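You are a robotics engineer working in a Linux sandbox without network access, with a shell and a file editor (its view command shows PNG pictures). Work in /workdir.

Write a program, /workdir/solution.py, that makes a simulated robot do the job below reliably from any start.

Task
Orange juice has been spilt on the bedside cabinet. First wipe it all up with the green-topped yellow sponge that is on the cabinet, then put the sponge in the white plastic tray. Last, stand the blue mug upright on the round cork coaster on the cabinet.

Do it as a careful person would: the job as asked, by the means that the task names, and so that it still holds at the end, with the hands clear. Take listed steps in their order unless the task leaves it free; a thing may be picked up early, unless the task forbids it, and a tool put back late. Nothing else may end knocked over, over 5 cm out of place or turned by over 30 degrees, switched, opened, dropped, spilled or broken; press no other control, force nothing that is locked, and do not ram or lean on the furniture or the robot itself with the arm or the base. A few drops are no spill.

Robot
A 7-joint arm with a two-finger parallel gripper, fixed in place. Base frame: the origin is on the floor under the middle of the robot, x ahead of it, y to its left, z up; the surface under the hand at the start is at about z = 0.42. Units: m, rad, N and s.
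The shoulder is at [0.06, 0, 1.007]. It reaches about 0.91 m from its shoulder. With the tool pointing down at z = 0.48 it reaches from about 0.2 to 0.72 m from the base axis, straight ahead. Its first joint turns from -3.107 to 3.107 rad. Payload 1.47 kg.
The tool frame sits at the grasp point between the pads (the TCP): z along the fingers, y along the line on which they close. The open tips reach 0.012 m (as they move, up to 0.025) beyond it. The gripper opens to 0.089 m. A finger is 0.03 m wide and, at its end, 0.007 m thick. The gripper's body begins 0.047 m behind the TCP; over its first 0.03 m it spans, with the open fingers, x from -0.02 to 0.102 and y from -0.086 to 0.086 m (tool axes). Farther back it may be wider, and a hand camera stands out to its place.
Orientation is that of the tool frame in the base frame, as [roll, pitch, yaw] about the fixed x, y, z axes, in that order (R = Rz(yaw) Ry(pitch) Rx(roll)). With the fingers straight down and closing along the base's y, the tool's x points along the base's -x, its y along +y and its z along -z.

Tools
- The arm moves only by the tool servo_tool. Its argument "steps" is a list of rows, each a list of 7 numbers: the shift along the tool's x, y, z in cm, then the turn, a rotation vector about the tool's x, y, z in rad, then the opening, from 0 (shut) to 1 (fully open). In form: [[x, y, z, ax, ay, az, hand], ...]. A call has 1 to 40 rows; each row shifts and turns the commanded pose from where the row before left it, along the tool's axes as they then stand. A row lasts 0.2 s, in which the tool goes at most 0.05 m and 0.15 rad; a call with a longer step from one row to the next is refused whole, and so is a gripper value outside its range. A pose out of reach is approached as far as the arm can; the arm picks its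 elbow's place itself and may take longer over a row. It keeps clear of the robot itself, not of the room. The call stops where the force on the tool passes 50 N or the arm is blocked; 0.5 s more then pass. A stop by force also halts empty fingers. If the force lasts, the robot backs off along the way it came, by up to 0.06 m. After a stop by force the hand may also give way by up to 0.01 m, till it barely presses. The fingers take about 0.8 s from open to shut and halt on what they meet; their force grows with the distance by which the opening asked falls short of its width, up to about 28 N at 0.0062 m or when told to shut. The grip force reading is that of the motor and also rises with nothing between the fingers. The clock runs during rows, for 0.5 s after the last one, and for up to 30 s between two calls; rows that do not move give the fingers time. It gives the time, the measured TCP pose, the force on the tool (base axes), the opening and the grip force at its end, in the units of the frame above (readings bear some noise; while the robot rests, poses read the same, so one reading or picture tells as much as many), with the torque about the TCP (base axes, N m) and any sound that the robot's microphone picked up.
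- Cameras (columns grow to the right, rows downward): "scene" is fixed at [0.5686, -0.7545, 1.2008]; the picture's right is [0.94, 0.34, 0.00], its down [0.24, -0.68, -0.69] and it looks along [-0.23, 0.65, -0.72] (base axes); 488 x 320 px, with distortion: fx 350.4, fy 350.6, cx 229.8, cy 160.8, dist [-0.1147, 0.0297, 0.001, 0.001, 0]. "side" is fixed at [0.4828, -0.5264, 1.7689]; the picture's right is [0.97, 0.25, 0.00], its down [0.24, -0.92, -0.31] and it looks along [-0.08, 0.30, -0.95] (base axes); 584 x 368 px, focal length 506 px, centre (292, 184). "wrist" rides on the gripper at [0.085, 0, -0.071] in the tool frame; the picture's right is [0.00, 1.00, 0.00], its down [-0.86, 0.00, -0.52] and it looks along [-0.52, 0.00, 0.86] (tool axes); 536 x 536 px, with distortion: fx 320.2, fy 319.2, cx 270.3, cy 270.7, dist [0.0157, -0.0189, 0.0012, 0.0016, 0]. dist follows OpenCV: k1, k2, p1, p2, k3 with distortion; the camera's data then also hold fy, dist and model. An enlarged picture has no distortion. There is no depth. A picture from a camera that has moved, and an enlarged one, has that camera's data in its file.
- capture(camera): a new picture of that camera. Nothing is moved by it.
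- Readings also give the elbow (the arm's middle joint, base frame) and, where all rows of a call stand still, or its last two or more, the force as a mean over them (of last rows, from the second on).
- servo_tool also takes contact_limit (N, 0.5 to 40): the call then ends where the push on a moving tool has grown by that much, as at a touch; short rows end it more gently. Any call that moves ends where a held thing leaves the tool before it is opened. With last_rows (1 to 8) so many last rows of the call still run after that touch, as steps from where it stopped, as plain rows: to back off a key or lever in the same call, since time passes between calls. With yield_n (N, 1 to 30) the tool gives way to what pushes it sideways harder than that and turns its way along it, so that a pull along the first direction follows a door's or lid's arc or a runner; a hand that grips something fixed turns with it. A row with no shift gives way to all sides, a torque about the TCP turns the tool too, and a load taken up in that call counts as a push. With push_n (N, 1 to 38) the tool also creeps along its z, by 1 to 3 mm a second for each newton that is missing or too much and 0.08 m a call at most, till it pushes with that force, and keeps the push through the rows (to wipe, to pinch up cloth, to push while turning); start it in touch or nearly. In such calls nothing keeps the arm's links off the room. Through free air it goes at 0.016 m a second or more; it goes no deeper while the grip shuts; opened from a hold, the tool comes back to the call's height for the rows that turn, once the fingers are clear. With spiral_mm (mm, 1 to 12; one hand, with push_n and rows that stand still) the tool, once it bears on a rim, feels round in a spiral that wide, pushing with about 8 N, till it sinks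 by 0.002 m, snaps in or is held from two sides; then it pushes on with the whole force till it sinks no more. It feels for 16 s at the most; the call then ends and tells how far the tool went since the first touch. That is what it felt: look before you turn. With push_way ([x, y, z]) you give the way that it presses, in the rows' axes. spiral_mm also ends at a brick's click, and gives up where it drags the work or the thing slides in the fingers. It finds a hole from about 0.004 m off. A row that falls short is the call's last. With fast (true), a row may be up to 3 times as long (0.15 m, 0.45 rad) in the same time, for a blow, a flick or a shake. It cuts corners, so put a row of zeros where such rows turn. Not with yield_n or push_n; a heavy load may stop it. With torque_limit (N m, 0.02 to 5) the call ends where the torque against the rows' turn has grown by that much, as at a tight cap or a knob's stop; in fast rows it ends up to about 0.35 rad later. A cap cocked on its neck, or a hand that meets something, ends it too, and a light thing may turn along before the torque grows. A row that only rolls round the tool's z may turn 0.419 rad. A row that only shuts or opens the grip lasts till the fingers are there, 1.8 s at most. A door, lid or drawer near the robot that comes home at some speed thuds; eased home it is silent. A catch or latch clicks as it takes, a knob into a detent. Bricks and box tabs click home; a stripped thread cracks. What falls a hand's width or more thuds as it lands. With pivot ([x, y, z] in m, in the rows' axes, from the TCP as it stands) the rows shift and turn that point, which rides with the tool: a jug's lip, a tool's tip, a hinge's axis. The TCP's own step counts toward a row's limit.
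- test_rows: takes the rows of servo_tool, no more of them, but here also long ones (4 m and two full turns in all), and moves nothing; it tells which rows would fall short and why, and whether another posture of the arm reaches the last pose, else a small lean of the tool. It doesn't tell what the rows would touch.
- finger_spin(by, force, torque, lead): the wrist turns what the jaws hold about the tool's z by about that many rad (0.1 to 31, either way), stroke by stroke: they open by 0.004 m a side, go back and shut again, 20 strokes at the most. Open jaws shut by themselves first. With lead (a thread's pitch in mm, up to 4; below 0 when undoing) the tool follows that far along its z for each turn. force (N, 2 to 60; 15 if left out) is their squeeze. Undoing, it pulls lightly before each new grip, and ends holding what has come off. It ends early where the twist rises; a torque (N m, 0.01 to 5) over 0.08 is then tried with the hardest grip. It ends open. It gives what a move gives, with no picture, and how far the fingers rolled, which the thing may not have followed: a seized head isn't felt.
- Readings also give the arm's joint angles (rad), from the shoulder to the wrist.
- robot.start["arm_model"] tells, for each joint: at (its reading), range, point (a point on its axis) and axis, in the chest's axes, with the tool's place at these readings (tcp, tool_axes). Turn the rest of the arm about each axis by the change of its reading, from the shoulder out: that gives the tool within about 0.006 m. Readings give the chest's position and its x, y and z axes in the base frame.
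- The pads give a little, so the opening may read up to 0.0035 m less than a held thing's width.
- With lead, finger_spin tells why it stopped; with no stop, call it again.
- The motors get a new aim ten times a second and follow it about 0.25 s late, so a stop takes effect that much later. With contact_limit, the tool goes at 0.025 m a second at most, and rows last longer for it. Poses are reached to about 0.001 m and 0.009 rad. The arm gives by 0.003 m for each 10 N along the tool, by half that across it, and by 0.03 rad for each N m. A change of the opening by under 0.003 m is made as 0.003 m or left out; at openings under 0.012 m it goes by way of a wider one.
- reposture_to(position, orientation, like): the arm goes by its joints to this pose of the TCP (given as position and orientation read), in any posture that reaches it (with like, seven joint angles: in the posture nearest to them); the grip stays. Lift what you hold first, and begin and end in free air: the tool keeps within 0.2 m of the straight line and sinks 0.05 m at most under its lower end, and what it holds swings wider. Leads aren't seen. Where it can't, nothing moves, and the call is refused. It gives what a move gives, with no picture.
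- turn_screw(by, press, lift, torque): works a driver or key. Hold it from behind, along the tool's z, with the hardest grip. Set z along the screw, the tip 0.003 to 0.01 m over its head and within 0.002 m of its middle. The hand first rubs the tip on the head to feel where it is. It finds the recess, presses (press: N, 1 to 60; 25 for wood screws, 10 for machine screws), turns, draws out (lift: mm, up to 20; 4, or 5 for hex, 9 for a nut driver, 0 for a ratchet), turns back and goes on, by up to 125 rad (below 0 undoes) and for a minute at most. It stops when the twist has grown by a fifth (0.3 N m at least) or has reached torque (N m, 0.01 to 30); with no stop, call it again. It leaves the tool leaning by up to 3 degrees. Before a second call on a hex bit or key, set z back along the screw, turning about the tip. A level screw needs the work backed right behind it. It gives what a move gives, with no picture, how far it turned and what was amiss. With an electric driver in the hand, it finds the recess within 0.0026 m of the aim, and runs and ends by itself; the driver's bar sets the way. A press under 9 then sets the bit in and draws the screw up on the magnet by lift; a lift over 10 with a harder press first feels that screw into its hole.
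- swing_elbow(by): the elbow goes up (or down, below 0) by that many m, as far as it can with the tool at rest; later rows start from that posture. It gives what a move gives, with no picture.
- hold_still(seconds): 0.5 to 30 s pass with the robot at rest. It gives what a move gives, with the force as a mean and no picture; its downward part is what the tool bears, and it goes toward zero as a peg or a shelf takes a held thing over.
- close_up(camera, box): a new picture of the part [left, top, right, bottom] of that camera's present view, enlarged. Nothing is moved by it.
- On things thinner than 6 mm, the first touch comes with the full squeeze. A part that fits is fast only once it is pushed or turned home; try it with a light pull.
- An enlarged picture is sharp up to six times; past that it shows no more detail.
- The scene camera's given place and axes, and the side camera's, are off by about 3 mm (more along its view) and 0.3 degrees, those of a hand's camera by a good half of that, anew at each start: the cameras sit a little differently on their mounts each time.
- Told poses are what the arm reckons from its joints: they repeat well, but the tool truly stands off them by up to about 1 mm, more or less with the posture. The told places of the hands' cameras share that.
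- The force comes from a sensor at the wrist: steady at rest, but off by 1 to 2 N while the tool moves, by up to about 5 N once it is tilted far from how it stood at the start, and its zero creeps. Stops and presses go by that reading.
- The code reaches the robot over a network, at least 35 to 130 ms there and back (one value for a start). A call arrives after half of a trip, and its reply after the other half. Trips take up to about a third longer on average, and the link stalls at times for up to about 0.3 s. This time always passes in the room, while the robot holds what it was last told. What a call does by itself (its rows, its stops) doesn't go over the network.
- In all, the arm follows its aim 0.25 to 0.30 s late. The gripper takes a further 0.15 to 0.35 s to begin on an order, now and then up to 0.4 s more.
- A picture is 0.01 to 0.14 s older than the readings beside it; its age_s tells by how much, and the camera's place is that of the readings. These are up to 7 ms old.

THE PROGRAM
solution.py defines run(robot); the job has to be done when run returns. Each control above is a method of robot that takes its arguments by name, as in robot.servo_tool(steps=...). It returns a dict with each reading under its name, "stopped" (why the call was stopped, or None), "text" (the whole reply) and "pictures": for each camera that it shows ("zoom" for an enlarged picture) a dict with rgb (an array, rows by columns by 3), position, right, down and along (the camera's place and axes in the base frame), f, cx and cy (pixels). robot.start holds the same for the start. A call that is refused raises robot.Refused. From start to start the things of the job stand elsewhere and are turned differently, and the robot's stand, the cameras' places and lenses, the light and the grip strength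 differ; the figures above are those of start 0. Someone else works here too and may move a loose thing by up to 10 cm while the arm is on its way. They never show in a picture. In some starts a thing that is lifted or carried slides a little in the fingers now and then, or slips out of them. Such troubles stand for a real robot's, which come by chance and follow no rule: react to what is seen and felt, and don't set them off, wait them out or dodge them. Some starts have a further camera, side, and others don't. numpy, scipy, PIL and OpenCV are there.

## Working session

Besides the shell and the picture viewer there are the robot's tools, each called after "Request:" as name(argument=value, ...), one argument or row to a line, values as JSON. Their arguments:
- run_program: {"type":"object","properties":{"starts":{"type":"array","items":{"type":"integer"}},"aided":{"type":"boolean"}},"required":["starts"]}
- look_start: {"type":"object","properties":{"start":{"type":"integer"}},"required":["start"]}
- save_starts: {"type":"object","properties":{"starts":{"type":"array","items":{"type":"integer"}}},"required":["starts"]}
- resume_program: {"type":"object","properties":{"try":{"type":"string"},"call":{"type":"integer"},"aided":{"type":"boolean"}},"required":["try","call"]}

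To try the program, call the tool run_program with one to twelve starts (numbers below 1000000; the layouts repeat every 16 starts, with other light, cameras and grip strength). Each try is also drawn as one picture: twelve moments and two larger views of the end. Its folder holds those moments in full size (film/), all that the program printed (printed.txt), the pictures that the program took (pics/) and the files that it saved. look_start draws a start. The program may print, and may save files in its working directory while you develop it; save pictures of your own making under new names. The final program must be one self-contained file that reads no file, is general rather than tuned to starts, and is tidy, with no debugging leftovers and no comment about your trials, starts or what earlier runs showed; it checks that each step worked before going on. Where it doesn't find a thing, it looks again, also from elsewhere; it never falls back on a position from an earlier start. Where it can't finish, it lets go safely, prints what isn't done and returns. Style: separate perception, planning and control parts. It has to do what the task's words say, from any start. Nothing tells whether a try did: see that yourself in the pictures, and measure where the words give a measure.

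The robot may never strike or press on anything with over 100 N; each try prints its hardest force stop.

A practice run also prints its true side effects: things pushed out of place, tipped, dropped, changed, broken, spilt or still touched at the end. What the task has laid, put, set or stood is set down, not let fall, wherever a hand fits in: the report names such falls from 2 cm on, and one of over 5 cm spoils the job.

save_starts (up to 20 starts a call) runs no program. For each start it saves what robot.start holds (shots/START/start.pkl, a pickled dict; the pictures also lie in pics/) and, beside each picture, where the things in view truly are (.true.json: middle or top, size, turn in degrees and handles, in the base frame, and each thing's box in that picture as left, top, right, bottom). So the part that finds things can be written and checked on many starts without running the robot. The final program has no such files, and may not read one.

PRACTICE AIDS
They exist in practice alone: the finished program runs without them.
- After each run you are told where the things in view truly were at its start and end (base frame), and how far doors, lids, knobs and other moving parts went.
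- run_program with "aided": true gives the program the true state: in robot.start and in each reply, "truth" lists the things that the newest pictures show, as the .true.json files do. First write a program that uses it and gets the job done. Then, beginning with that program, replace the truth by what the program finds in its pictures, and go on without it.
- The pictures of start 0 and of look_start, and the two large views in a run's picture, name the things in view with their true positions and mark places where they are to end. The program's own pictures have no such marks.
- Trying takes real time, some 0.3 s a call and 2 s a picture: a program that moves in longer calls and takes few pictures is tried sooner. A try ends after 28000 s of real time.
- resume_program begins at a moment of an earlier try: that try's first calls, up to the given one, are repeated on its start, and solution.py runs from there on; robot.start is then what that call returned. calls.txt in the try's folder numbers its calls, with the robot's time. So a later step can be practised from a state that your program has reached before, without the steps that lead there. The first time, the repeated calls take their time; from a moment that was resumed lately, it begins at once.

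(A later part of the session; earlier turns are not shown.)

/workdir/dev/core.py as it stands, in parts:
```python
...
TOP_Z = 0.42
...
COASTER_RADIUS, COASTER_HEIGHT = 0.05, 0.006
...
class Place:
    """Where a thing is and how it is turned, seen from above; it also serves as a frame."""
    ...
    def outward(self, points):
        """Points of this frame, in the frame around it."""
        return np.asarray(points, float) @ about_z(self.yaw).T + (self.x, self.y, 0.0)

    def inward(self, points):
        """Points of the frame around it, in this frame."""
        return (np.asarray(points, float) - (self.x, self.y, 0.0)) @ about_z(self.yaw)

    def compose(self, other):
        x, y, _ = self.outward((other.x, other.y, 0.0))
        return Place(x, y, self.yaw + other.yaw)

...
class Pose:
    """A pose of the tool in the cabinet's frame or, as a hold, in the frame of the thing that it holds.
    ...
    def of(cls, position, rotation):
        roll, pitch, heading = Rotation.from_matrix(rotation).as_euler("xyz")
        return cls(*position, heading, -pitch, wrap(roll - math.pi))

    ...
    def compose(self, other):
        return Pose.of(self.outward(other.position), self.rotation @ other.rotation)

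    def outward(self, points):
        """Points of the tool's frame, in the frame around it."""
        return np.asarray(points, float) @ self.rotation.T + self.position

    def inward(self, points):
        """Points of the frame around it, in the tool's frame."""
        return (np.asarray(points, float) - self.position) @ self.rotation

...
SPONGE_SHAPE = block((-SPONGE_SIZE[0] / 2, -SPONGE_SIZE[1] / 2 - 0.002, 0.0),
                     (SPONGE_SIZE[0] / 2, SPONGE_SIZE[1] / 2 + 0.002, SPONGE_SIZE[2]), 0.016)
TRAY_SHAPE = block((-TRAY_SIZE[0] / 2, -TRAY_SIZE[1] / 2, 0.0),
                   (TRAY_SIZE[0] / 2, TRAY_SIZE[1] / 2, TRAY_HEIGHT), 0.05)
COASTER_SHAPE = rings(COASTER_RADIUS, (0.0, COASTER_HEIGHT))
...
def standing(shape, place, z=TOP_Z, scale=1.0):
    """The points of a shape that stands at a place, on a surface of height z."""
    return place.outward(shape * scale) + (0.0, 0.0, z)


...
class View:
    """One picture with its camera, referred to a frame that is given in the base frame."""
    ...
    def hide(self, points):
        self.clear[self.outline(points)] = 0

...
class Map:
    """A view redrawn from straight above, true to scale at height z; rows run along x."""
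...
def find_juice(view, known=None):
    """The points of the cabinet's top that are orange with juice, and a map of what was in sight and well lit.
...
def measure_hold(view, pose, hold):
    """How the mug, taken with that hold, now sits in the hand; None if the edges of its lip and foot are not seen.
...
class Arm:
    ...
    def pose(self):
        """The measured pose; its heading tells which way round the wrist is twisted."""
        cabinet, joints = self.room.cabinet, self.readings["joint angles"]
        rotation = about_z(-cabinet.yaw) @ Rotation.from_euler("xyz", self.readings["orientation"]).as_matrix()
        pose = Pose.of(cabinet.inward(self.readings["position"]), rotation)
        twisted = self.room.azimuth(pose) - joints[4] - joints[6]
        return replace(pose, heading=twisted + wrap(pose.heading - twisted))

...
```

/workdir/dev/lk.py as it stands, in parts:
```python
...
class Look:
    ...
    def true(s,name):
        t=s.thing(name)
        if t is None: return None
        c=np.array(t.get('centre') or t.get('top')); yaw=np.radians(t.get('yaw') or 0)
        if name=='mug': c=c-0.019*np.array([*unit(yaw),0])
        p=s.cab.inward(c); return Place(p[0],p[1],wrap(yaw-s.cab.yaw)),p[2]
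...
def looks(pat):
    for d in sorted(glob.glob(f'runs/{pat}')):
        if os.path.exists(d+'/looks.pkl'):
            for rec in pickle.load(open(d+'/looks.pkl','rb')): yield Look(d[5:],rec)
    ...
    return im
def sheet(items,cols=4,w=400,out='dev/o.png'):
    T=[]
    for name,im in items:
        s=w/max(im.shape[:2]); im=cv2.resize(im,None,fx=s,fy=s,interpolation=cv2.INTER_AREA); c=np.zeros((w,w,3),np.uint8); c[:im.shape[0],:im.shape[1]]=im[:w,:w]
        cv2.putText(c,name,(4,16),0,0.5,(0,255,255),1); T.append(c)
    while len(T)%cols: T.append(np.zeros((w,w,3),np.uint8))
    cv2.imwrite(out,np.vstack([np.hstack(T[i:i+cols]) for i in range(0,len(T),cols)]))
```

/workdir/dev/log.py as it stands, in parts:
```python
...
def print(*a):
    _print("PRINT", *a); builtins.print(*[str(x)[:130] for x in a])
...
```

Request:
run_program(
  starts=[13448,14729,16010,17291,18572,19853,21134,22415],
)

```text
start 13448: the program ran to its end; ended at 215 s after 108 calls; force stops 0; side effects: none; picture: runs/032_start13448/film.png
truly, at the start (base frame, m): sponge middle [0.581, 0.119, 0.436]; white plastic tray middle [0.5, -0.09, 0.45], turned -90.0 degrees; mug middle [0.396, -0.408, 0.467], turned 167.0 degrees; coaster top [0.562, 0.236, 0.426], turned -89.0 degrees; room light switch middle [0.687, 0.0, 0.553], turned to 7.0 degrees (shut -7.0, open 7.0); sofa light switch middle [0.687, -0.026, 0.553], turned to 7.0 degrees (shut -7.0, open 7.0); bed light switch middle [0.687, -0.051, 0.553], turned to 7.0 degrees (shut -7.0, open 7.0); reading light switch middle [0.687, -0.077, 0.553], turned to -7.0 degrees (shut -7.0, open 7.0); fan switch middle [0.687, -0.102, 0.553], turned to -7.0 degrees (shut -7.0, open 7.0); telephone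 line plug middle [0.686, -0.134, 0.523], turned -90.0 degrees; coaster middle [0.562, 0.236, 0.423], turned -89.0 degrees; checked cloth middle [0.506, -0.096, 0.429], its own corners [[0.418, 0.008, 0.427], [0.409, -0.011, 0.429], [0.461, 0.008, 0.426], [0.453, 0.014, 0.432]], 26% lying open
truly, at the end (base frame, m): sponge middle [0.497, -0.083, 0.444]; white plastic tray middle [0.5, -0.09, 0.45], turned -90.0 degrees; mug middle [0.552, 0.25, 0.473], turned 128.0 degrees; coaster top [0.562, 0.236, 0.426], turned -89.0 degrees; room light switch middle [0.687, 0.0, 0.553], turned to 7.0 degrees (shut -7.0, open 7.0); coaster middle [0.562, 0.236, 0.423], turned -89.0 degrees; sofa light switch middle [0.687, -0.026, 0.553], turned to 7.0 degrees (shut -7.0, open 7.0); bed light switch middle [0.687, -0.051, 0.553], turned to 7.0 degrees (shut -7.0, open 7.0); reading light switch middle [0.687, -0.077, 0.553], turned to -7.0 degrees (shut -7.0, open 7.0); fan switch middle [0.687, -0.102, 0.553], turned to -7.0 degrees (shut -7.0, open 7.0); checked cloth middle [0.506, -0.096, 0.429], its own corners [[0.418, 0.008, 0.427], [0.408, -0.011, 0.428], [0.461, 0.008, 0.426], [0.453, 0.014, 0.432]], 26% lying open
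truly, parts that move: room light switch turns from -7 (shut) to 7 (open) degrees: 7 at the start, 7 to 7 on the way, 7 at the end; sofa light switch turns from -7 (shut) to 7 (open) degrees: 7 at the start, 7 to 7 on the way, 7 at the end; bed light switch turns from -7 (shut) to 7 (open) degrees: 7 at the start, 7 to 7 on the way, 7 at the end; reading light switch turns from -7 (shut) to 7 (open) degrees: -7 at the start, -7 to -7 on the way, -7 at the end; fan switch turns from -7 (shut) to 7 (open) degrees: -7 at the start, -7 to -7 on the way, -7 at the end; upper bedside drawer slides from 0 (shut) to 260 (open) mm: 0 at the start, 0 to 0 on the way, 0 at the end; lower bedside drawer slides from 0 (shut) to 260 (open) mm: 0 at the start, 0 to 0 on the way, 0 at the end; eight key slides from 0 (shut) to 2 (open) mm: -0 at the start, -0 to -0 on the way, -0 at the end
Done: the juice is wiped up, the sponge is in the tray and the mug stands on the coaster.

start 14729: the program ran to its end; ended at 225 s after 115 calls; force stops 0; side effects: none; picture: runs/032_start14729/film.png
truly, at the start (base frame, m): sponge middle [0.43, 0.1, 0.436]; white plastic tray middle [0.4, -0.09, 0.45], turned -90.0 degrees; mug middle [0.27, -0.398, 0.467], turned -90.0 degrees; coaster top [0.545, 0.11, 0.426], turned -1.0 degrees; coiled handset cord middle [0.364, -0.297, 0.43]; checked cloth middle [0.406, -0.096, 0.429], its own corners [[0.318, 0.008, 0.427], [0.309, -0.011, 0.429], [0.361, 0.008, 0.426], [0.353, 0.014, 0.432]], 26% lying open; fan switch middle [0.587, -0.102, 0.553], turned to -7.0 degrees (shut -7.0, open 7.0); telephone handset middle [0.488, -0.313, 0.466], turned -88.0 degrees; reading light switch middle [0.587, -0.077,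 0.553], turned to -7.0 degrees (shut -7.0, open 7.0); telephone line plug middle [0.586, -0.134, 0.523], turned -90.0 degrees; star key middle [0.423, -0.363, 0.45], slid to -0.0 (shut 0.0, open 0.002); bed light switch middle [0.587, -0.051, 0.553], turned to 7.0 degrees (shut -7.0, open 7.0); seven key middle [0.439, -0.362, 0.451], slid to -0.0 (shut 0.0, open 0.002); four key middle [0.454, -0.362, 0.453], slid to -0.0 (shut 0.0, open 0.002); zero key middle [0.424, -0.381, 0.45], slid to -0.0 (shut 0.0, open 0.002); sofa light switch middle [0.587, -0.026, 0.553], turned to 7.0 degrees (shut -7.0, open 7.0)
truly, at the end (base frame, m): sponge middle [0.401, -0.085, 0.444]; white plastic tray middle [0.4, -0.09, 0.45], turned -90.0 degrees; mug middle [0.537, 0.127, 0.473], turned 108.0 degrees; coaster top [0.545, 0.11, 0.426], turned -1.0 degrees; room light switch middle [0.587, 0.0, 0.553], turned to 7.0 degrees (shut -7.0, open 7.0); sofa light switch middle [0.587, -0.026, 0.553], turned to 7.0 degrees (shut -7.0, open 7.0); bed light switch middle [0.587, -0.051, 0.553], turned to 7.0 degrees (shut -7.0, open 7.0); reading light switch middle [0.587, -0.077, 0.553], turned to -7.0 degrees (shut -7.0, open 7.0); fan switch middle [0.587, -0.102, 0.553], turned to -7.0 degrees (shut -7.0, open 7.0); coaster middle [0.545, 0.11, 0.423], turned -1.0 degrees; telephone line plug middle [0.586, -0.134, 0.523], turned -90.0 degrees; checked cloth middle [0.406, -0.096, 0.429], its own corners [[0.318, 0.009, 0.427], [0.308, -0.011, 0.428], [0.361, 0.008, 0.426], [0.353, 0.014, 0.432]], 26% lying open; telephone line cord middle [0.555, -0.217, 0.435]
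truly, parts that move: fan switch turns from -7 (shut) to 7 (open) degrees: -7 at the start, -7 to -7 on the way, -7 at the end; reading light switch turns from -7 (shut) to 7 (open) degrees: -7 at the start, -7 to -7 on the way, -7 at the end; star key slides from 0 (shut) to 2 (open) mm: -0 at the start, -0 to -0 on the way, -0 at the end; bed light switch turns from -7 (shut) to 7 (open) degrees: 7 at the start, 7 to 7 on the way, 7 at the end; seven key slides from 0 (shut) to 2 (open) mm: -0 at the start, -0 to -0 on the way, -0 at the end; four key slides from 0 (shut) to 2 (open) mm: -0 at the start, -0 to -0 on the way, -0 at the end; zero key slides from 0 (shut) to 2 (open) mm: -0 at the start, -0 to -0 on the way, -0 at the end; sofa light switch turns from -7 (shut) to 7 (open) degrees: 7 at the start, 7 to 7 on the way, 7 at the end
Done: the juice is wiped up, the sponge is in the tray and the mug stands on the coaster.

start 16010: the program ran to its end; ended at 225 s after 110 calls; force stops 0; side effects: none; picture: runs/032_start16010/film.png
truly, at the start (base frame, m): sponge middle [0.528, 0.099, 0.436]; white plastic tray middle [0.45, -0.09, 0.45], turned -90.0 degrees; mug middle [0.309, -0.424, 0.467], turned 0.0 degrees; coaster top [0.509, 0.209, 0.426], turned 0.0 degrees; coaster middle [0.509, 0.209, 0.423], turned 0.0 degrees; room light switch middle [0.637, 0.0, 0.553], turned to 7.0 degrees (shut -7.0, open 7.0); sofa light switch middle [0.637, -0.025, 0.553], turned to 7.0 degrees (shut -7.0, open 7.0); checked cloth middle [0.456, -0.096, 0.429], its own corners [[0.368, 0.008, 0.427], [0.359, -0.011, 0.429], [0.411, 0.008, 0.426], [0.403, 0.014, 0.432]], 26% lying open
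truly, at the end (base frame, m): sponge middle [0.449, -0.086, 0.444]; white plastic tray middle [0.45, -0.09, 0.45], turned -90.0 degrees; mug middle [0.521, 0.193, 0.473], turned -51.0 degrees; coaster top [0.509, 0.209, 0.426], turned 0.0 degrees; room light switch middle [0.637, 0.0, 0.553], turned to 7.0 degrees (shut -7.0, open 7.0); sofa light switch middle [0.637, -0.025, 0.553], turned to 7.0 degrees (shut -7.0, open 7.0); coaster middle [0.509, 0.209, 0.423], turned 0.0 degrees; bed light switch middle [0.637, -0.051, 0.553], turned to 7.0 degrees (shut -7.0, open 7.0); reading light switch middle [0.637, -0.076, 0.553], turned to -7.0 degrees (shut -7.0, open 7.0); fan switch middle [0.637, -0.102, 0.553], turned to -7.0 degrees (shut -7.0, open 7.0); checked cloth middle [0.456, -0.096, 0.429], its own corners [[0.368, 0.008, 0.427], [0.359, -0.011, 0.429], [0.411, 0.008, 0.426], [0.403, 0.014, 0.432]], 26% lying open
truly, parts that move: room light switch turns from -7 (shut) to 7 (open) degrees: 7 at the start, 7 to 7 on the way, 7 at the end; sofa light switch turns from -7 (shut) to 7 (open) degrees: 7 at the start, 7 to 7 on the way, 7 at the end; bed light switch turns from -7 (shut) to 7 (open) degrees: 7 at the start, 7 to 7 on the way, 7 at the end; reading light switch turns from -7 (shut) to 7 (open) degrees: -7 at the start, -7 to -7 on the way, -7 at the end; fan switch turns from -7 (shut) to 7 (open) degrees: -7 at the start, -7 to -7 on the way, -7 at the end; eight key slides from 0 (shut) to 2 (open) mm: -0 at the start, -0 to -0 on the way, -0 at the end; zero key slides from 0 (shut) to 2 (open) mm: -0 at the start, -0 to -0 on the way, -0 at the end; five key slides from 0 (shut) to 2 (open) mm: -0 at the start, -0 to -0 on the way,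 -0 at the end
Done: the juice is wiped up, the sponge is in the tray and the mug stands on the coaster.

start 17291: the program ran to its end; ended at 231 s after 111 calls; force stops 0; side effects: none; picture: runs/032_start17291/film.png
truly, at the start (base frame, m): sponge middle [0.48, 0.1, 0.436]; white plastic tray middle [0.45, -0.09, 0.45], turned -90.0 degrees; mug middle [0.385, -0.4, 0.467], turned -85.0 degrees; coaster top [0.593, 0.194, 0.426], turned 11.0 degrees; coiled handset cord middle [0.414, -0.297, 0.43]; star key middle [0.473, -0.363, 0.45], slid to -0.0 (shut 0.0, open 0.002); zero key middle [0.474, -0.381, 0.45], slid to -0.0 (shut 0.0, open 0.002); seven key middle [0.489, -0.362, 0.451], slid to -0.0 (shut 0.0, open 0.002); hash key middle [0.474, -0.399, 0.45], slid to -0.0 (shut 0.0, open 0.002); eight key middle [0.489, -0.38, 0.451], slid to -0.0 (shut 0.0, open 0.002); four key middle [0.504, -0.362, 0.453], slid to -0.0 (shut 0.0, open 0.002); telephone handset middle [0.538, -0.313, 0.466], turned -88.0 degrees; checked cloth middle [0.456, -0.096, 0.429], its own corners [[0.368, 0.008, 0.427], [0.359, -0.011, 0.429], [0.411, 0.008, 0.426], [0.403, 0.014, 0.432]], 26% lying open; nine key middle [0.49, -0.398, 0.451], slid to -0.0 (shut 0.0, open 0.002); five key middle [0.505, -0.38, 0.453], slid to -0.0 (shut 0.0, open 0.002); redial key middle [0.478, -0.419, 0.45], slid to -0.0 (shut 0.0, open 0.002)
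truly, at the end (base frame, m): sponge middle [0.452, -0.082, 0.444]; white plastic tray middle [0.45, -0.09, 0.45], turned -90.0 degrees; mug middle [0.582, 0.208, 0.473], turned 119.0 degrees; coaster top [0.593, 0.194, 0.426], turned 12.0 degrees; room light switch middle [0.637, 0.0, 0.553], turned to 7.0 degrees (shut -7.0, open 7.0); coaster middle [0.593, 0.194, 0.423], turned 12.0 degrees; sofa light switch middle [0.637, -0.026, 0.553], turned to 7.0 degrees (shut -7.0, open 7.0); bed light switch middle [0.637, -0.051, 0.553], turned to 7.0 degrees (shut -7.0, open 7.0); reading light switch middle [0.637, -0.077, 0.553], turned to -7.0 degrees (shut -7.0, open 7.0); fan switch middle [0.637, -0.102, 0.553], turned to -7.0 degrees (shut -7.0, open 7.0); checked cloth middle [0.456, -0.096, 0.429], its own corners [[0.368, 0.008, 0.427], [0.359, -0.011, 0.428], [0.411, 0.008, 0.426], [0.403, 0.014, 0.432]], 26% lying open
truly, parts that move: star key slides from 0 (shut) to 2 (open) mm: -0 at the start, -0 to -0 on the way, -0 at the end; zero key slides from 0 (shut) to 2 (open) mm: -0 at the start, -0 to -0 on the way, -0 at the end; seven key slides from 0 (shut) to 2 (open) mm: -0 at the start, -0 to -0 on the way, -0 at the end; hash key slides from 0 (shut) to 2 (open) mm: -0 at the start, -0 to -0 on the way, -0 at the end; eight key slides from 0 (shut) to 2 (open) mm: -0 at the start, -0 to -0 on the way, -0 at the end; four key slides from 0 (shut) to 2 (open) mm: -0 at the start, -0 to -0 on the way, -0 at the end; nine key slides from 0 (shut) to 2 (open) mm: -0 at the start, -0 to -0 on the way, -0 at the end; five key slides from 0 (shut) to 2 (open) mm: -0 at the start, -0 to -0 on the way, -0 at the end
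Done: the juice is wiped up, the sponge is in the tray and the mug stands on the coaster.

start 18572: the program ran to its end; ended at 220 s after 109 calls; force stops 0; side effects: none; picture: runs/032_start18572/film.png
truly, at the start (base frame, m): sponge middle [0.505, 0.148, 0.436]; white plastic tray middle [0.5, -0.09, 0.45], turned -90.0 degrees; mug middle [0.355, -0.411, 0.467], turned 176.0 degrees; coaster top [0.63, 0.195, 0.426], turned 128.0 degrees; coiled handset cord middle [0.464, -0.297, 0.43]; star key middle [0.523, -0.363, 0.45], slid to -0.0 (shut 0.0, open 0.002); seven key middle [0.539, -0.362, 0.451], slid to -0.0 (shut 0.0, open 0.002); zero key middle [0.524, -0.381, 0.45], slid to -0.0 (shut 0.0, open 0.002); telephone handset middle [0.588, -0.313, 0.466], turned -88.0 degrees; four key middle [0.554, -0.362, 0.453], slid to -0.0 (shut 0.0, open 0.002); eight key middle [0.539, -0.38, 0.451], slid to -0.0 (shut 0.0, open 0.002); hash key middle [0.524, -0.399, 0.45], slid to -0.0 (shut 0.0, open 0.002); five key middle [0.555, -0.38, 0.453], slid to -0.0 (shut 0.0, open 0.002); one key middle [0.57, -0.361, 0.455], slid to -0.0 (shut 0.0, open 0.002); nine key middle [0.54, -0.398, 0.451], slid to -0.0 (shut 0.0, open 0.002); two key middle [0.571, -0.379, 0.455], slid to -0.0 (shut 0.0, open 0.002)
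truly, at the end (base frame, m): sponge middle [0.503, -0.084, 0.444]; white plastic tray middle [0.5, -0.09, 0.45], turned -90.0 degrees; mug middle [0.637, 0.183, 0.473], turned -59.0 degrees; coaster top [0.631, 0.195, 0.426], turned 128.0 degrees; room light switch middle [0.687, 0.0, 0.553], turned to 7.0 degrees (shut -7.0, open 7.0); coaster middle [0.631, 0.195, 0.423], turned 128.0 degrees; sofa light switch middle [0.687, -0.026, 0.553], turned to 7.0 degrees (shut -7.0, open 7.0); bed light switch middle [0.687, -0.051, 0.553], turned to 7.0 degrees (shut -7.0, open 7.0); reading light switch middle [0.687, -0.077, 0.553], turned to -7.0 degrees (shut -7.0, open 7.0); fan switch middle [0.687, -0.102, 0.553], turned to -7.0 degrees (shut -7.0, open 7.0); telephone line plug middle [0.686, -0.134, 0.523], turned -90.0 degrees; checked cloth middle [0.506, -0.096, 0.429], its own corners [[0.418, 0.008, 0.427], [0.408, -0.011, 0.429], [0.461, 0.008, 0.426], [0.453, 0.014, 0.432]], 26% lying open
truly, parts that move: star key slides from 0 (shut) to 2 (open) mm: -0 at the start, -0 to -0 on the way, -0 at the end; seven key slides from 0 (shut) to 2 (open) mm: -0 at the start, -0 to -0 on the way, -0 at the end; zero key slides from 0 (shut) to 2 (open) mm: -0 at the start, -0 to -0 on the way, -0 at the end; four key slides from 0 (shut) to 2 (open) mm: -0 at the start, -0 to -0 on the way, -0 at the end; eight key slides from 0 (shut) to 2 (open) mm: -0 at the start, -0 to -0 on the way, -0 at the end; hash key slides from 0 (shut) to 2 (open) mm: -0 at the start, -0 to -0 on the way, -0 at the end; five key slides from 0 (shut) to 2 (open) mm: -0 at the start, -0 to -0 on the way, -0 at the end; one key slides from 0 (shut) to 2 (open) mm: -0 at the start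, -0 to -0 on the way, -0 at the end
Done: the juice is wiped up, the sponge is in the tray and the mug stands on the coaster.

start 19853: the program ran to its end; ended at 289 s after 143 calls; force stops 0; side effects: none; picture: runs/032_start19853/film.png
truly, at the start (base frame, m): sponge middle [0.536, 0.103, 0.436]; white plastic tray middle [0.45, -0.09, 0.45], turned -90.0 degrees; mug middle [0.323, -0.397, 0.467], turned 102.0 degrees; coaster top [0.586, 0.226, 0.426], turned -180.0 degrees; coiled handset cord middle [0.414, -0.297, 0.43]; star key middle [0.473, -0.363, 0.45], slid to -0.0 (shut 0.0, open 0.002); seven key middle [0.489, -0.362, 0.451], slid to -0.0 (shut 0.0, open 0.002); zero key middle [0.474, -0.381, 0.45], slid to -0.0 (shut 0.0, open 0.002); telephone handset middle [0.538, -0.313, 0.466], turned -88.0 degrees; eight key middle [0.489, -0.38, 0.451], slid to -0.0 (shut 0.0, open 0.002); four key middle [0.504, -0.362, 0.453], slid to -0.0 (shut 0.0, open 0.002); hash key middle [0.474, -0.398, 0.45], slid to -0.0 (shut 0.0, open 0.002); five key middle [0.505, -0.38, 0.453], slid to -0.0 (shut 0.0, open 0.002); nine key middle [0.49, -0.398, 0.451], slid to -0.0 (shut 0.0, open 0.002); one key middle [0.52, -0.361, 0.455], slid to -0.0 (shut 0.0, open 0.002); redial key middle [0.478, -0.419, 0.45], slid to -0.0 (shut 0.0, open 0.002)
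truly, at the end (base frame, m): sponge middle [0.446, -0.087, 0.444]; white plastic tray middle [0.45, -0.09, 0.45], turned -90.0 degrees; mug middle [0.581, 0.204, 0.473], turned -88.0 degrees; coaster top [0.586, 0.226, 0.426], turned 180.0 degrees; coaster middle [0.586, 0.226, 0.423], turned 180.0 degrees; room light switch middle [0.637, 0.0, 0.553], turned to 7.0 degrees (shut -7.0, open 7.0); sofa light switch middle [0.637, -0.025, 0.553], turned to 7.0 degrees (shut -7.0, open 7.0); bed light switch middle [0.637, -0.051, 0.553], turned to 7.0 degrees (shut -7.0, open 7.0); reading light switch middle [0.637, -0.076, 0.553], turned to -7.0 degrees (shut -7.0, open 7.0); fan switch middle [0.637, -0.102, 0.553], turned to -7.0 degrees (shut -7.0, open 7.0); telephone line plug middle [0.636, -0.134, 0.523], turned -90.0 degrees; checked cloth middle [0.457, -0.096, 0.429], its own corners [[0.368, 0.008, 0.427], [0.359, -0.011, 0.428], [0.411, 0.008, 0.426], [0.403, 0.014, 0.432]], 26% lying open
truly, parts that move: star key slides from 0 (shut) to 2 (open) mm: -0 at the start, -0 to -0 on the way, -0 at the end; seven key slides from 0 (shut) to 2 (open) mm: -0 at the start, -0 to -0 on the way, -0 at the end; zero key slides from 0 (shut) to 2 (open) mm: -0 at the start, -0 to -0 on the way, -0 at the end; eight key slides from 0 (shut) to 2 (open) mm: -0 at the start, -0 to -0 on the way, -0 at the end; four key slides from 0 (shut) to 2 (open) mm: -0 at the start, -0 to -0 on the way, -0 at the end; hash key slides from 0 (shut) to 2 (open) mm: -0 at the start, -0 to -0 on the way, -0 at the end; five key slides from 0 (shut) to 2 (open) mm: -0 at the start, -0 to -0 on the way, -0 at the end; nine key slides from 0 (shut) to 2 (open) mm: -0 at the start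, -0 to -0 on the way, -0 at the end
Done: the juice is wiped up, the sponge is in the tray and the mug stands on the coaster.

start 21134: the program ran to its end; ended at 198 s after 102 calls; force stops 0; side effects: none; picture: runs/032_start21134/film.png
truly, at the start (base frame, m): sponge middle [0.48, 0.1, 0.436]; white plastic tray middle [0.45, -0.09, 0.45], turned -90.0 degrees; mug middle [0.32, -0.398, 0.467], turned -90.0 degrees; coaster top [0.482, 0.234, 0.426], turned -38.0 degrees; room light switch middle [0.637, 0.0, 0.553], turned to 7.0 degrees (shut -7.0, open 7.0); sofa light switch middle [0.637, -0.026, 0.553], turned to 7.0 degrees (shut -7.0, open 7.0); bed light switch middle [0.637, -0.051, 0.553], turned to 7.0 degrees (shut -7.0, open 7.0); coaster middle [0.482, 0.234, 0.423], turned -38.0 degrees; reading light switch middle [0.637, -0.077, 0.553], turned to -7.0 degrees (shut -7.0, open 7.0); fan switch middle [0.637, -0.102, 0.553], turned to -7.0 degrees (shut -7.0, open 7.0); checked cloth middle [0.456, -0.096, 0.429], its own corners [[0.368, 0.008, 0.427], [0.359, -0.011, 0.429], [0.411, 0.008, 0.426], [0.403, 0.014, 0.432]], 26% lying open; telephone line plug middle [0.636, -0.134, 0.523], turned -90.0 degrees
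truly, at the end (base frame, m): sponge middle [0.452, -0.084, 0.444]; white plastic tray middle [0.45, -0.09, 0.45], turned -90.0 degrees; mug middle [0.485, 0.212, 0.473], turned -91.0 degrees; coaster top [0.482, 0.234, 0.426], turned -38.0 degrees; coaster middle [0.482, 0.234, 0.423], turned -38.0 degrees; room light switch middle [0.637, 0.0, 0.553], turned to 7.0 degrees (shut -7.0, open 7.0); sofa light switch middle [0.637, -0.026, 0.553], turned to 7.0 degrees (shut -7.0, open 7.0); bed light switch middle [0.637, -0.051, 0.553], turned to 7.0 degrees (shut -7.0, open 7.0); reading light switch middle [0.637, -0.077, 0.553], turned to -7.0 degrees (shut -7.0, open 7.0); fan switch middle [0.637, -0.102, 0.553], turned to -7.0 degrees (shut -7.0, open 7.0); checked cloth middle [0.456, -0.096, 0.429], its own corners [[0.368, 0.008, 0.427], [0.359, -0.011, 0.429], [0.411, 0.008, 0.426], [0.403, 0.014, 0.432]], 26% lying open
truly, parts that move: room light switch turns from -7 (shut) to 7 (open) degrees: 7 at the start, 7 to 7 on the way, 7 at the end; sofa light switch turns from -7 (shut) to 7 (open) degrees: 7 at the start, 7 to 7 on the way, 7 at the end; bed light switch turns from -7 (shut) to 7 (open) degrees: 7 at the start, 7 to 7 on the way, 7 at the end; reading light switch turns from -7 (shut) to 7 (open) degrees: -7 at the start, -7 to -7 on the way, -7 at the end; fan switch turns from -7 (shut) to 7 (open) degrees: -7 at the start, -7 to -7 on the way, -7 at the end; zero key slides from 0 (shut) to 2 (open) mm: -0 at the start, -0 to -0 on the way, -0 at the end; star key slides from 0 (shut) to 2 (open) mm: -0 at the start, -0 to -0 on the way, -0 at the end; eight key slides from 0 (shut) to 2 (open) mm: -0 at the start, -0 to -0 on the way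, -0 at the end
Done: the juice is wiped up, the sponge is in the tray and the mug stands on the coaster.

start 22415: the program ran to its end; ended at 185 s after 99 calls; force stops 0; side effects: none; picture: runs/032_start22415/film.png
truly, at the start (base frame, m): sponge middle [0.467, 0.093, 0.436]; white plastic tray middle [0.45, -0.09, 0.45], turned -90.0 degrees; mug middle [0.346, -0.396, 0.467], turned 17.0 degrees; coaster top [0.475, 0.206, 0.426], turned 166.0 degrees; coaster middle [0.475, 0.206, 0.423], turned 166.0 degrees
truly, at the end (base frame, m): sponge middle [0.448, -0.086, 0.444]; white plastic tray middle [0.45, -0.09, 0.45], turned -90.0 degrees; mug middle [0.495, 0.212, 0.473], turned 16.0 degrees; coaster top [0.475, 0.206, 0.426], turned 166.0 degrees; room light switch middle [0.637, 0.0, 0.553], turned to 7.0 degrees (shut -7.0, open 7.0); coaster middle [0.475, 0.206, 0.423], turned 166.0 degrees; sofa light switch middle [0.637, -0.026, 0.553], turned to 7.0 degrees (shut -7.0, open 7.0); bed light switch middle [0.637, -0.051, 0.553], turned to 7.0 degrees (shut -7.0, open 7.0); reading light switch middle [0.637, -0.077, 0.553], turned to -7.0 degrees (shut -7.0, open 7.0); fan switch middle [0.637, -0.102, 0.553], turned to -7.0 degrees (shut -7.0, open 7.0); checked cloth middle [0.456, -0.096, 0.429], its own corners [[0.368, 0.008, 0.427], [0.358, -0.011, 0.429], [0.411, 0.008, 0.426], [0.403, 0.014, 0.432]], 26% lying open
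truly, parts that move: room light switch turns from -7 (shut) to 7 (open) degrees: 7 at the start, 7 to 7 on the way, 7 at the end; sofa light switch turns from -7 (shut) to 7 (open) degrees: 7 at the start, 7 to 7 on the way, 7 at the end; bed light switch turns from -7 (shut) to 7 (open) degrees: 7 at the start, 7 to 7 on the way, 7 at the end; reading light switch turns from -7 (shut) to 7 (open) degrees: -7 at the start, -7 to -7 on the way, -7 at the end; fan switch turns from -7 (shut) to 7 (open) degrees: -7 at the start, -7 to -7 on the way, -7 at the end; zero key slides from 0 (shut) to 2 (open) mm: -0 at the start, -0 to -0 on the way, -0 at the end; star key slides from 0 (shut) to 2 (open) mm: -0 at the start, -0 to -0 on the way, -0 at the end; eight key slides from 0 (shut) to 2 (open) mm: -0 at the start, -0 to -0 on the way, -0 at the end
Done: the juice is wiped up, the sponge is in the tray and the mug stands on the coaster.
```

```bash
cd /workdir && ls runs/032_start19853 runs/032_start19853/pics runs/032_start19853/film | tr '\n' ' ' | cut -c1-1500; echo; ls runs/031_start4800/pics | grep png | tr '\n' ' '; echo; cat runs/031_start4800/pics/*wrist.json | head -c 500; echo; cat runs/03[12]_*/printed.txt | sort | uniq -c
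```

```text
runs/032_start19853: calls.txt film film.png pics printed.txt solution.py  runs/032_start19853/film: 00_0s.png 01_12s.png 02_38s.png 03_57s.png 04_75s.png 05_102s.png 06_134s.png 07_153s.png 08_175s.png 09_207s.png 10_258s.png 11_289s.png  runs/032_start19853/pics: 000_scene.json 000_scene.png 000_side.json 000_side.png 000_wrist.json 000_wrist.png 001_scene.json 001_scene.png 002_wrist.json 002_wrist.png 003_side.json 003_side.png 017_wrist.json 017_wrist.png 018_wrist.json 018_wrist.png 023_wrist.json 023_wrist.png 032_wrist.json 032_wrist.png 035_wrist.json 035_wrist.png 071_wrist.json 071_wrist.png 077_scene.json 077_scene.png 088_wrist.json 088_wrist.png 089_scene.json 089_scene.png 094_wrist.json 094_wrist.png 100_wrist.json 100_wrist.png 102_wrist.json 102_wrist.png 106_wrist.json 106_wrist.png 109_wrist.json 109_wrist.png 119_wrist.json 119_wrist.png 120_wrist.json 120_wrist.png 143_wrist.json 143_wrist.png 145_wrist.json 145_wrist.png 148_wrist.json 148_wrist.png 151_wrist.json 151_wrist.png 175_wrist.json 175_wrist.png 

000_scene.png 000_side.png 000_wrist.png 001_scene.png 002_wrist.png 003_side.png 012_wrist.png 013_wrist.png 016_wrist.png 020_wrist.png 023_wrist.png 055_wrist.png 062_scene.png 073_wrist.png 074_scene.png 080_wrist.png 086_wrist.png 088_wrist.png 092_wrist.png 094_wrist.png 103_wrist.png 104_wrist.png 108_wrist.png 111_wrist.png 113_wrist.png 116_wrist.png 124_wrist.png 
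{"position": [0.3039, 0.1539, 0.8048], "right": [0.0017, 1.0, -0.0009], "down": [0.856, -0.0011, 0.517], "along": [0.517, -0.0016, -0.856], "f": 320.2, "cx": 270.3, "cy": 270.7, "fy": 319.2, "dist": [0.0157, -0.0189, 0.0012, 0.0016, 0], "model": "radial", "age_s": 0.039}{"position": [0.304, 0.1538, 0.8049], "right": [0.0026, 1.0, -0.0008], "down": [0.856, -0.0018, 0.5171], "along": [0.5171, -0.002, -0.856], "f": 320.2, "cx": 270.3, "cy": 270.7, "fy": 319.2, "dist": [0.0157, -0.0189, 0.0012, 0.00
     16 Done: the juice is wiped up, the sponge is in the tray and the mug stands on the coaster.
```

```bash
cd /workdir && cat > dev/t29.py <<'EOF'
import sys,glob,json,os; sys.path.insert(0,'dev')
from core import *
TRAY={0:.5,1:.5,2:.45,4:.4,5:.4,6:.45,7:.5,8:.5,9:.4,10:.45,11:.45,12:.5,13:.45,14:.45,15:.45}
def load(f):
    c=json.load(open(f[:-4]+'.json')); c['rgb']=cv2.imread(f)[:,:,::-1].copy(); return c
rows=[]
for d in sorted(glob.glob('runs/03[12]_*'),key=lambda d:int(d.split('start')[1])):
    s=int(d.split('start')[1]); tr=Place(0.523,0.396,math.pi/4) if s%16==3 else Place(TRAY[s%16],-0.09,0)
    cab=tr.compose(Place(-0.001,0.009,0)); fs=sorted(glob.glob(d+'/pics/*.png')); W=[f for f in fs if 'wrist' in f]
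    over=[f for f in W if not os.path.basename(f).startswith(('000','002','001','003'))][0]
    first_scene=[i for i,f in enumerate(fs) if 'scene' in f and int(os.path.basename(f)[:3])>10][0]
    after=fs[first_scene-1]; T=[]
    for f in (over,after,W[-1]):
        m=Map(View(load(f),cab),TOP_Z,(0.42,0.26),0.002,Place(0,0.26)); im=m.rgb*m.seen[...,None]
        k=130/np.median(im[m.seen].mean(-1)); T.append(np.clip(im*k,0,255).astype(np.uint8)[::-1,::-1,::-1])
    t=np.ascontiguousarray(np.hstack(T)); cv2.putText(t,str(s),(3,14),0,0.5,(0,255,255),1); rows.append(cv2.copyMakeBorder(t,2,2,2,2,0,value=(255,255,255)))
cv2.imwrite('dev/o.png',np.vstack([np.hstack(rows[i:i+4]) for i in range(0,16,4)]))
EOF
python3 dev/t29.py
```

```text
(no output)
```

View /workdir/dev/o.png

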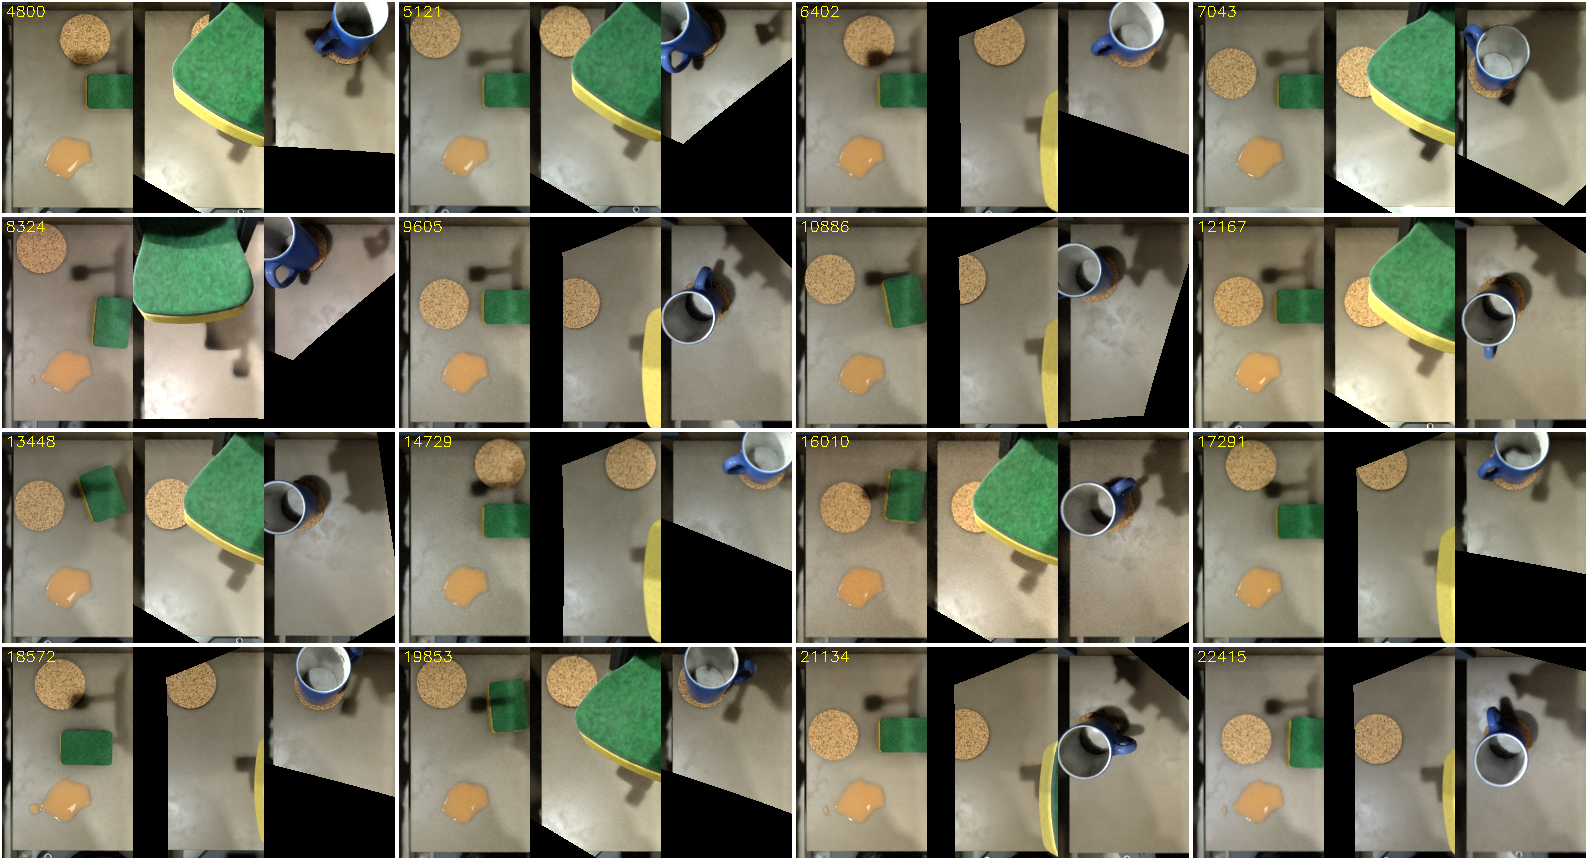

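```bash
cd /workdir && cat > dev/t30.py <<'EOF'
exec(open('dev/t29.py').read().split('rows=[]')[0])
rows=[]
for d in sorted(glob.glob('runs/03[12]_*'),key=lambda d:int(d.split('start')[1])):
    s=int(d.split('start')[1]); tr=Place(0.523,0.396,math.pi/4) if s%16==3 else Place(TRAY[s%16],-0.09,0)
    cab=tr.compose(Place(-0.001,0.009,0)); fs=sorted(glob.glob(d+'/pics/*.png')); S=[f for f in fs if 'scene' in f]
    late=[f for f in S if int(os.path.basename(f)[:3])>10]; T=[]
    for f in (S[0],late[1]):
        m=Map(View(load(f),cab),TOP_Z,(0.22,0.26),0.0022,Place(-0.1,0.26)); im=m.rgb*m.seen[...,None]
        T.append(np.clip(im*120/max(np.median(im[m.seen].mean(-1)),1),0,255).astype(np.uint8)[::-1,::-1,::-1])
    W=[f for f in fs[fs.index(late[1]):] if 'wrist' in f]
    for f in (W[3],W[-2]):
        im=cv2.imread(f); im=(255*(im/255)**0.7).astype(np.uint8); T.append(cv2.resize(im,(101,101),interpolation=cv2.INTER_AREA))
    t=np.ascontiguousarray(np.hstack(T)); cv2.putText(t,str(s),(3,14),0,0.5,(0,255,255),1); rows.append(cv2.copyMakeBorder(t,2,2,2,2,0,value=(255,255,255)))
rows+= [rows[0]*0]*2
cv2.imwrite('dev/o.png',np.vstack([np.hstack(rows[i:i+3]) for i in range(0,18,3)]))
EOF
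python3 dev/t30.py; python3 - <<'EOF'
import numpy as np
E={4800:(.622,.161,121,.636,.146),5121:(.618,.241,175,.645,.239),6402:(.569,.182,115,.579,.163),7043:(.341,.692,91,.34,.674),8324:(.518,.234,175,.545,.232),9605:(.457,.217,-15,.437,.221),10886:(.529,.252,124,.538,.242),12167:(.523,.22,176,.541,.218),13448:(.552,.25,128,.562,.236),14729:(.537,.127,108,.545,.11),16010:(.521,.193,-51,.509,.209),17291:(.582,.208,119,.593,.194),18572:(.637,.183,-59,.631,.195),19853:(.581,.204,-88,.586,.226),21134:(.485,.212,-91,.482,.234),22415:(.495,.212,16,.475,.206)}
print({s:round(1000*float(np.hypot(x-.019*np.cos(np.radians(a))-u,y-.019*np.sin(np.radians(a))-v))) for s,(x,y,a,u,v) in E.items()})
EOF
```

```text
{4800: 4, 5121: 8, 6402: 3, 7043: 2, 8324: 8, 9605: 2, 10886: 6, 12167: 1, 13448: 2, 14729: 2, 16010: 1, 17291: 3, 18572: 6, 19853: 6, 21134: 4, 22415: 2}
```

View /workdir/dev/o.png

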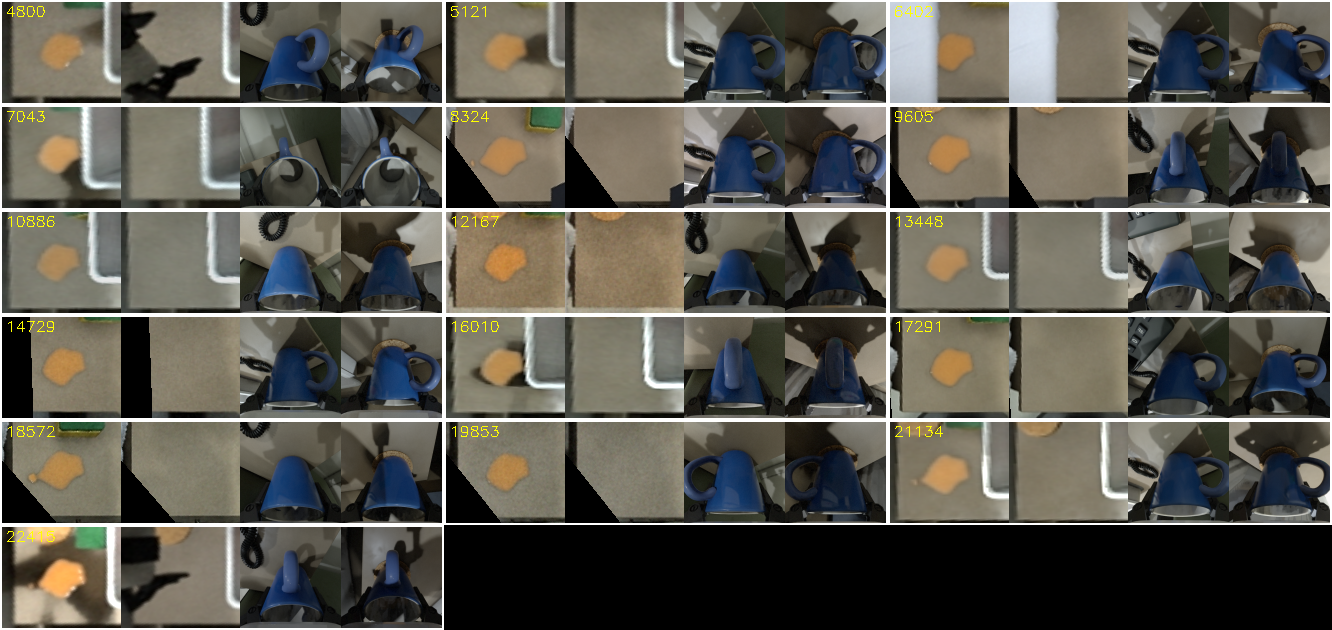

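```bash
cd /workdir && cat > dev/t31.py <<'EOF'
exec(open('dev/t29.py').read().split('rows=[]')[0])
def pose_of(c):
    y=np.array(c['right']); a=np.array(c['along']); d=np.array(c['down'])
    x=-0.517*a-0.856*d; z=0.856*a-0.517*d; R=np.array([x,y,z]).T
    return Pose.of(np.array(c['position'])-R@(0.085,0,-0.071),R)
for d in sorted(glob.glob('runs/03[12]_*'),key=lambda d:int(d.split('start')[1])):
    fs=sorted(glob.glob(d+'/pics/*.png')); late=[f for f in fs if 'scene' in f and int(os.path.basename(f)[:3])>10]
    W=[f for f in fs[fs.index(late[1]):] if 'wrist' in f]; a,b=load(W[3]),load(W[-2]); pa,pb=pose_of(a),pose_of(b)
    hold=Pose(0,0,pa.z-TOP_Z,0,pa.lean); ha,hb=measure_hold(View(a,Place()),pa,hold),measure_hold(View(b,Place()),pb,hold)
    print(d[9:],'grip z',round(pa.z,3),'land z',round(pb.z,3),'slide by height mm',round(1000*(pb.z-pa.z-COASTER_HEIGHT)),'by picture',ha and hb and round(1000*(hb.z-ha.z)))
EOF
python3 dev/t31.py; grep -l "is not where it was" runs/*/printed.txt | tr '\n' ' '; echo; for f in runs/0{0,1,2,3}*/log.txt; do grep -H -B1 "MOVED \(coaster\|white\|mug\|sponge\)" $f | grep -A1 -v "grip<\|MOVED\|^--" | grep MOVED | head -2; done 2>/dev/null | sed 's/ *MOVED/ MOVED/' | cut -c6-110 | grep -v "^02[1-46]" | head -30
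```

```text
start4800 grip z 0.485 land z 0.505 slide by height mm 14 by picture 14
start5121 grip z 0.489 land z 0.495 slide by height mm 0 by picture 0
start6402 grip z 0.49 land z 0.497 slide by height mm 0 by picture 0
start7043 grip z 0.492 land z 0.498 slide by height mm 0 by picture -1
start8324 grip z 0.49 land z 0.496 slide by height mm 0 by picture 0
start9605 grip z 0.485 land z 0.491 slide by height mm 0 by picture -1
start10886 grip z 0.485 land z 0.491 slide by height mm 0 by picture 0
start12167 grip z 0.482 land z 0.488 slide by height mm 0 by picture 2
start13448 grip z 0.481 land z 0.487 slide by height mm 0 by picture 0
start14729 grip z 0.489 land z 0.497 slide by height mm 1 by picture 2
start16010 grip z 0.491 land z 0.497 slide by height mm 0 by picture 0
start17291 grip z 0.485 land z 0.498 slide by height mm 7 by picture 6
start18572 grip z 0.484 land z 0.49 slide by height mm 0 by picture 1
start19853 grip z 0.49 land z 0.496 slide by height mm 0 by picture 0
start21134 grip z 0.488 land z 0.495 slide by height mm 1 by picture 0
start22415 grip z 0.482 land z 0.493 slide by height mm 5 by picture 5
runs/014_start14/printed.txt runs/014_start7/printed.txt runs/014_start9/printed.txt runs/021_start7/printed.txt runs/022_start2/printed.txt runs/022_start5/printed.txt runs/023_start0/printed.txt runs/023_start5/printed.txt runs/024_start5/printed.txt 
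014_start15/log.txt: MOVED sponge [-0.132, 0.221, 0.436] None tilt None
014_start15/log.txt: MOVED sponge [0.015, -0.007, 0.444] None tilt None
014_start8/log.txt: MOVED sponge [0.023, 0.001, 0.444] None tilt None
019_start0/log.txt: MOVED sponge [-0.031, -0.007, 0.461] None tilt None
019_start11/log.txt: MOVED white plastic tray [-0.011, -0.011, 0.45] -90.0 tilt 0
019_start2/log.txt: MOVED sponge [0.007, 0.0, 0.444] None tilt None
019_start3/log.txt: MOVED sponge [0.035, 0.06, 0.47] None tilt None
019_start4/log.txt: MOVED sponge [0.0, 0.003, 0.444] None tilt None
019_start5/log.txt: MOVED sponge [0.002, 0.007, 0.444] None tilt None
019_start6/log.txt: MOVED sponge [0.003, 0.034, 0.444] None tilt None
019_start8/log.txt: MOVED sponge [0.003, 0.002, 0.444] None tilt None
019_start9/log.txt: MOVED sponge [0.0, 0.021, 0.444] None tilt None
```

```bash
cd /workdir && for s in 14 7 9; do grep -n -B4 "not where it was" runs/014_start$s/log.txt | cut -c1-150 | head -6; echo; done; cat > dev/t32.py <<'EOF'
from lk import *
for L in looks('0[23][50]_*'):
    if 'juice_left' in L.who:
        out=[]
        tr=Place(0.001,-0.009,0); co=L.true('coaster')
        for hide_tray,hide_co in ((1,1),(0,1),(1,0)):
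            v=L.view; v.hide(L.pose.outward(L.hold.inward(SPONGE_SHAPE)*1.2))
            if hide_tray: v.hide(standing(TRAY_SHAPE*1.04,tr))
            if hide_co and co: v.hide(standing(COASTER_SHAPE*1.15,co[0]))
            out.append(len(find_juice(v,np.array([[-0.1,0.27]]))[0]))
        print(L.run,L.n,'both hidden / tray not / coaster not',out)
EOF
python3 dev/t32.py
```

```text
182-137 t334 move<travel<close_in n13 [-0.122 0.227 0.550 h-0 l-0.00] o0.0889 g0 F[0.0, 0.2, 0.2] J[0.5, 0.9, 0.0, 2.6, 0.0, -0.3, 0.5] W0.059 
183-138 look<close_in<take_sponge wrist 
184-139 t338 feel<close_in<take_sponge n14 [-0.117 0.227 0.500 h0 l0.00] o0.0889 g0 F[-0.3, 0.2, 0.0] J[0.5, 1.1, 0.0, 2.4, 0.1, -0.4, 0.5] W0.048 
185-140 look<close_in<take_sponge wrist 
186:PRINT Setback: the sponge is not where it was

154-121 t248 move<travel<close_in n10 [-0.120 -0.322 0.573 h16 l-0.10] o0.0888 g0 F[0.0, -0.2, -0.2] J[-0.8, 1.0, -0.1, 1.9, -0.1, 0.3, -1.1] W0.124 
155-122 look<close_in<take_mug wrist 
156-123 t250 feel<close_in<take_mug n10 [-0.121 -0.322 0.538 h16 l-0.10] o0.0888 g0 F[0.0, 0.1, -0.1] J[-0.8, 1.1, -0.1, 1.8, -0.1, 0.3, -1.1] W0.089 
157-124 look<close_in<take_mug wrist 
158:PRINT Setback: the mug is not where it was
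--

36-31 t61 move<travel<close_in n12 [-0.150 0.212 0.550 h-0 l-0.30] o0.0888 g0 F[-0.3, 0.2, 0.0] J[0.3, 0.9, 0.2, 2.6, 0.5, -0.1, 0.0] W0.075 
37-32 look<close_in<take_sponge wrist 
38-33 t65 feel<close_in<take_sponge n14 [-0.149 0.214 0.500 h-0 l-0.30] o0.0888 g0 F[-0.2, 0.0, -0.2] J[0.3, 1.1, 0.2, 2.5, 0.4, -0.1, 0.0] W0.057 
39-34 look<close_in<take_sponge wrist 
40:PRINT Setback: the sponge is not where it was
--

020_start100 35 both hidden / tray not / coaster not [0, 2974, 0]
020_start105 33 both hidden / tray not / coaster not [0, 1119, 0]
020_start105 36 both hidden / tray not / coaster not [1882, 1880, 1882]
020_start107 33 both hidden / tray not / coaster not [1467, 1467, 1467]
020_start108 38 both hidden / tray not / coaster not [0, 1519, 0]
020_start109 34 both hidden / tray not / coaster not [724, 728, 724]
020_start112 35 both hidden / tray not / coaster not [0, 1262, 0]
020_start112 38 both hidden / tray not / coaster not [1834, 1829, 1834]
025_start1 48 both hidden / tray not / coaster not [0, 1794, 537]
025_start10 48 both hidden / tray not / coaster not [0, 1254, 0]
025_start14 46 both hidden / tray not / coaster not [0, 1018, 0]
025_start14 51 both hidden / tray not / coaster not [0, 0, 1408]
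025_start2 40 both hidden / tray not / coaster not [0, 1055, 0]
025_start2 45 both hidden / tray not / coaster not [0, 0, 1777]
025_start3 39 both hidden / tray not / coaster not [0, 2518, 165]
025_start7 41 both hidden / tray not / coaster not [0, 0, 205]
030_start13 52 both hidden / tray not / coaster not [0, 0, 547]
030_start15 45 both hidden / tray not / coaster not [0, 998, 166]
030_start15 50 both hidden / tray not / coaster not [0, 0, 1986]
030_start17 48 both hidden / tray not / coaster not [0, 0, 0]
030_start4 45 both hidden / tray not / coaster not [0, 566, 0]
030_start4 51 both hidden / tray not / coaster not [0, 0, 749]
```

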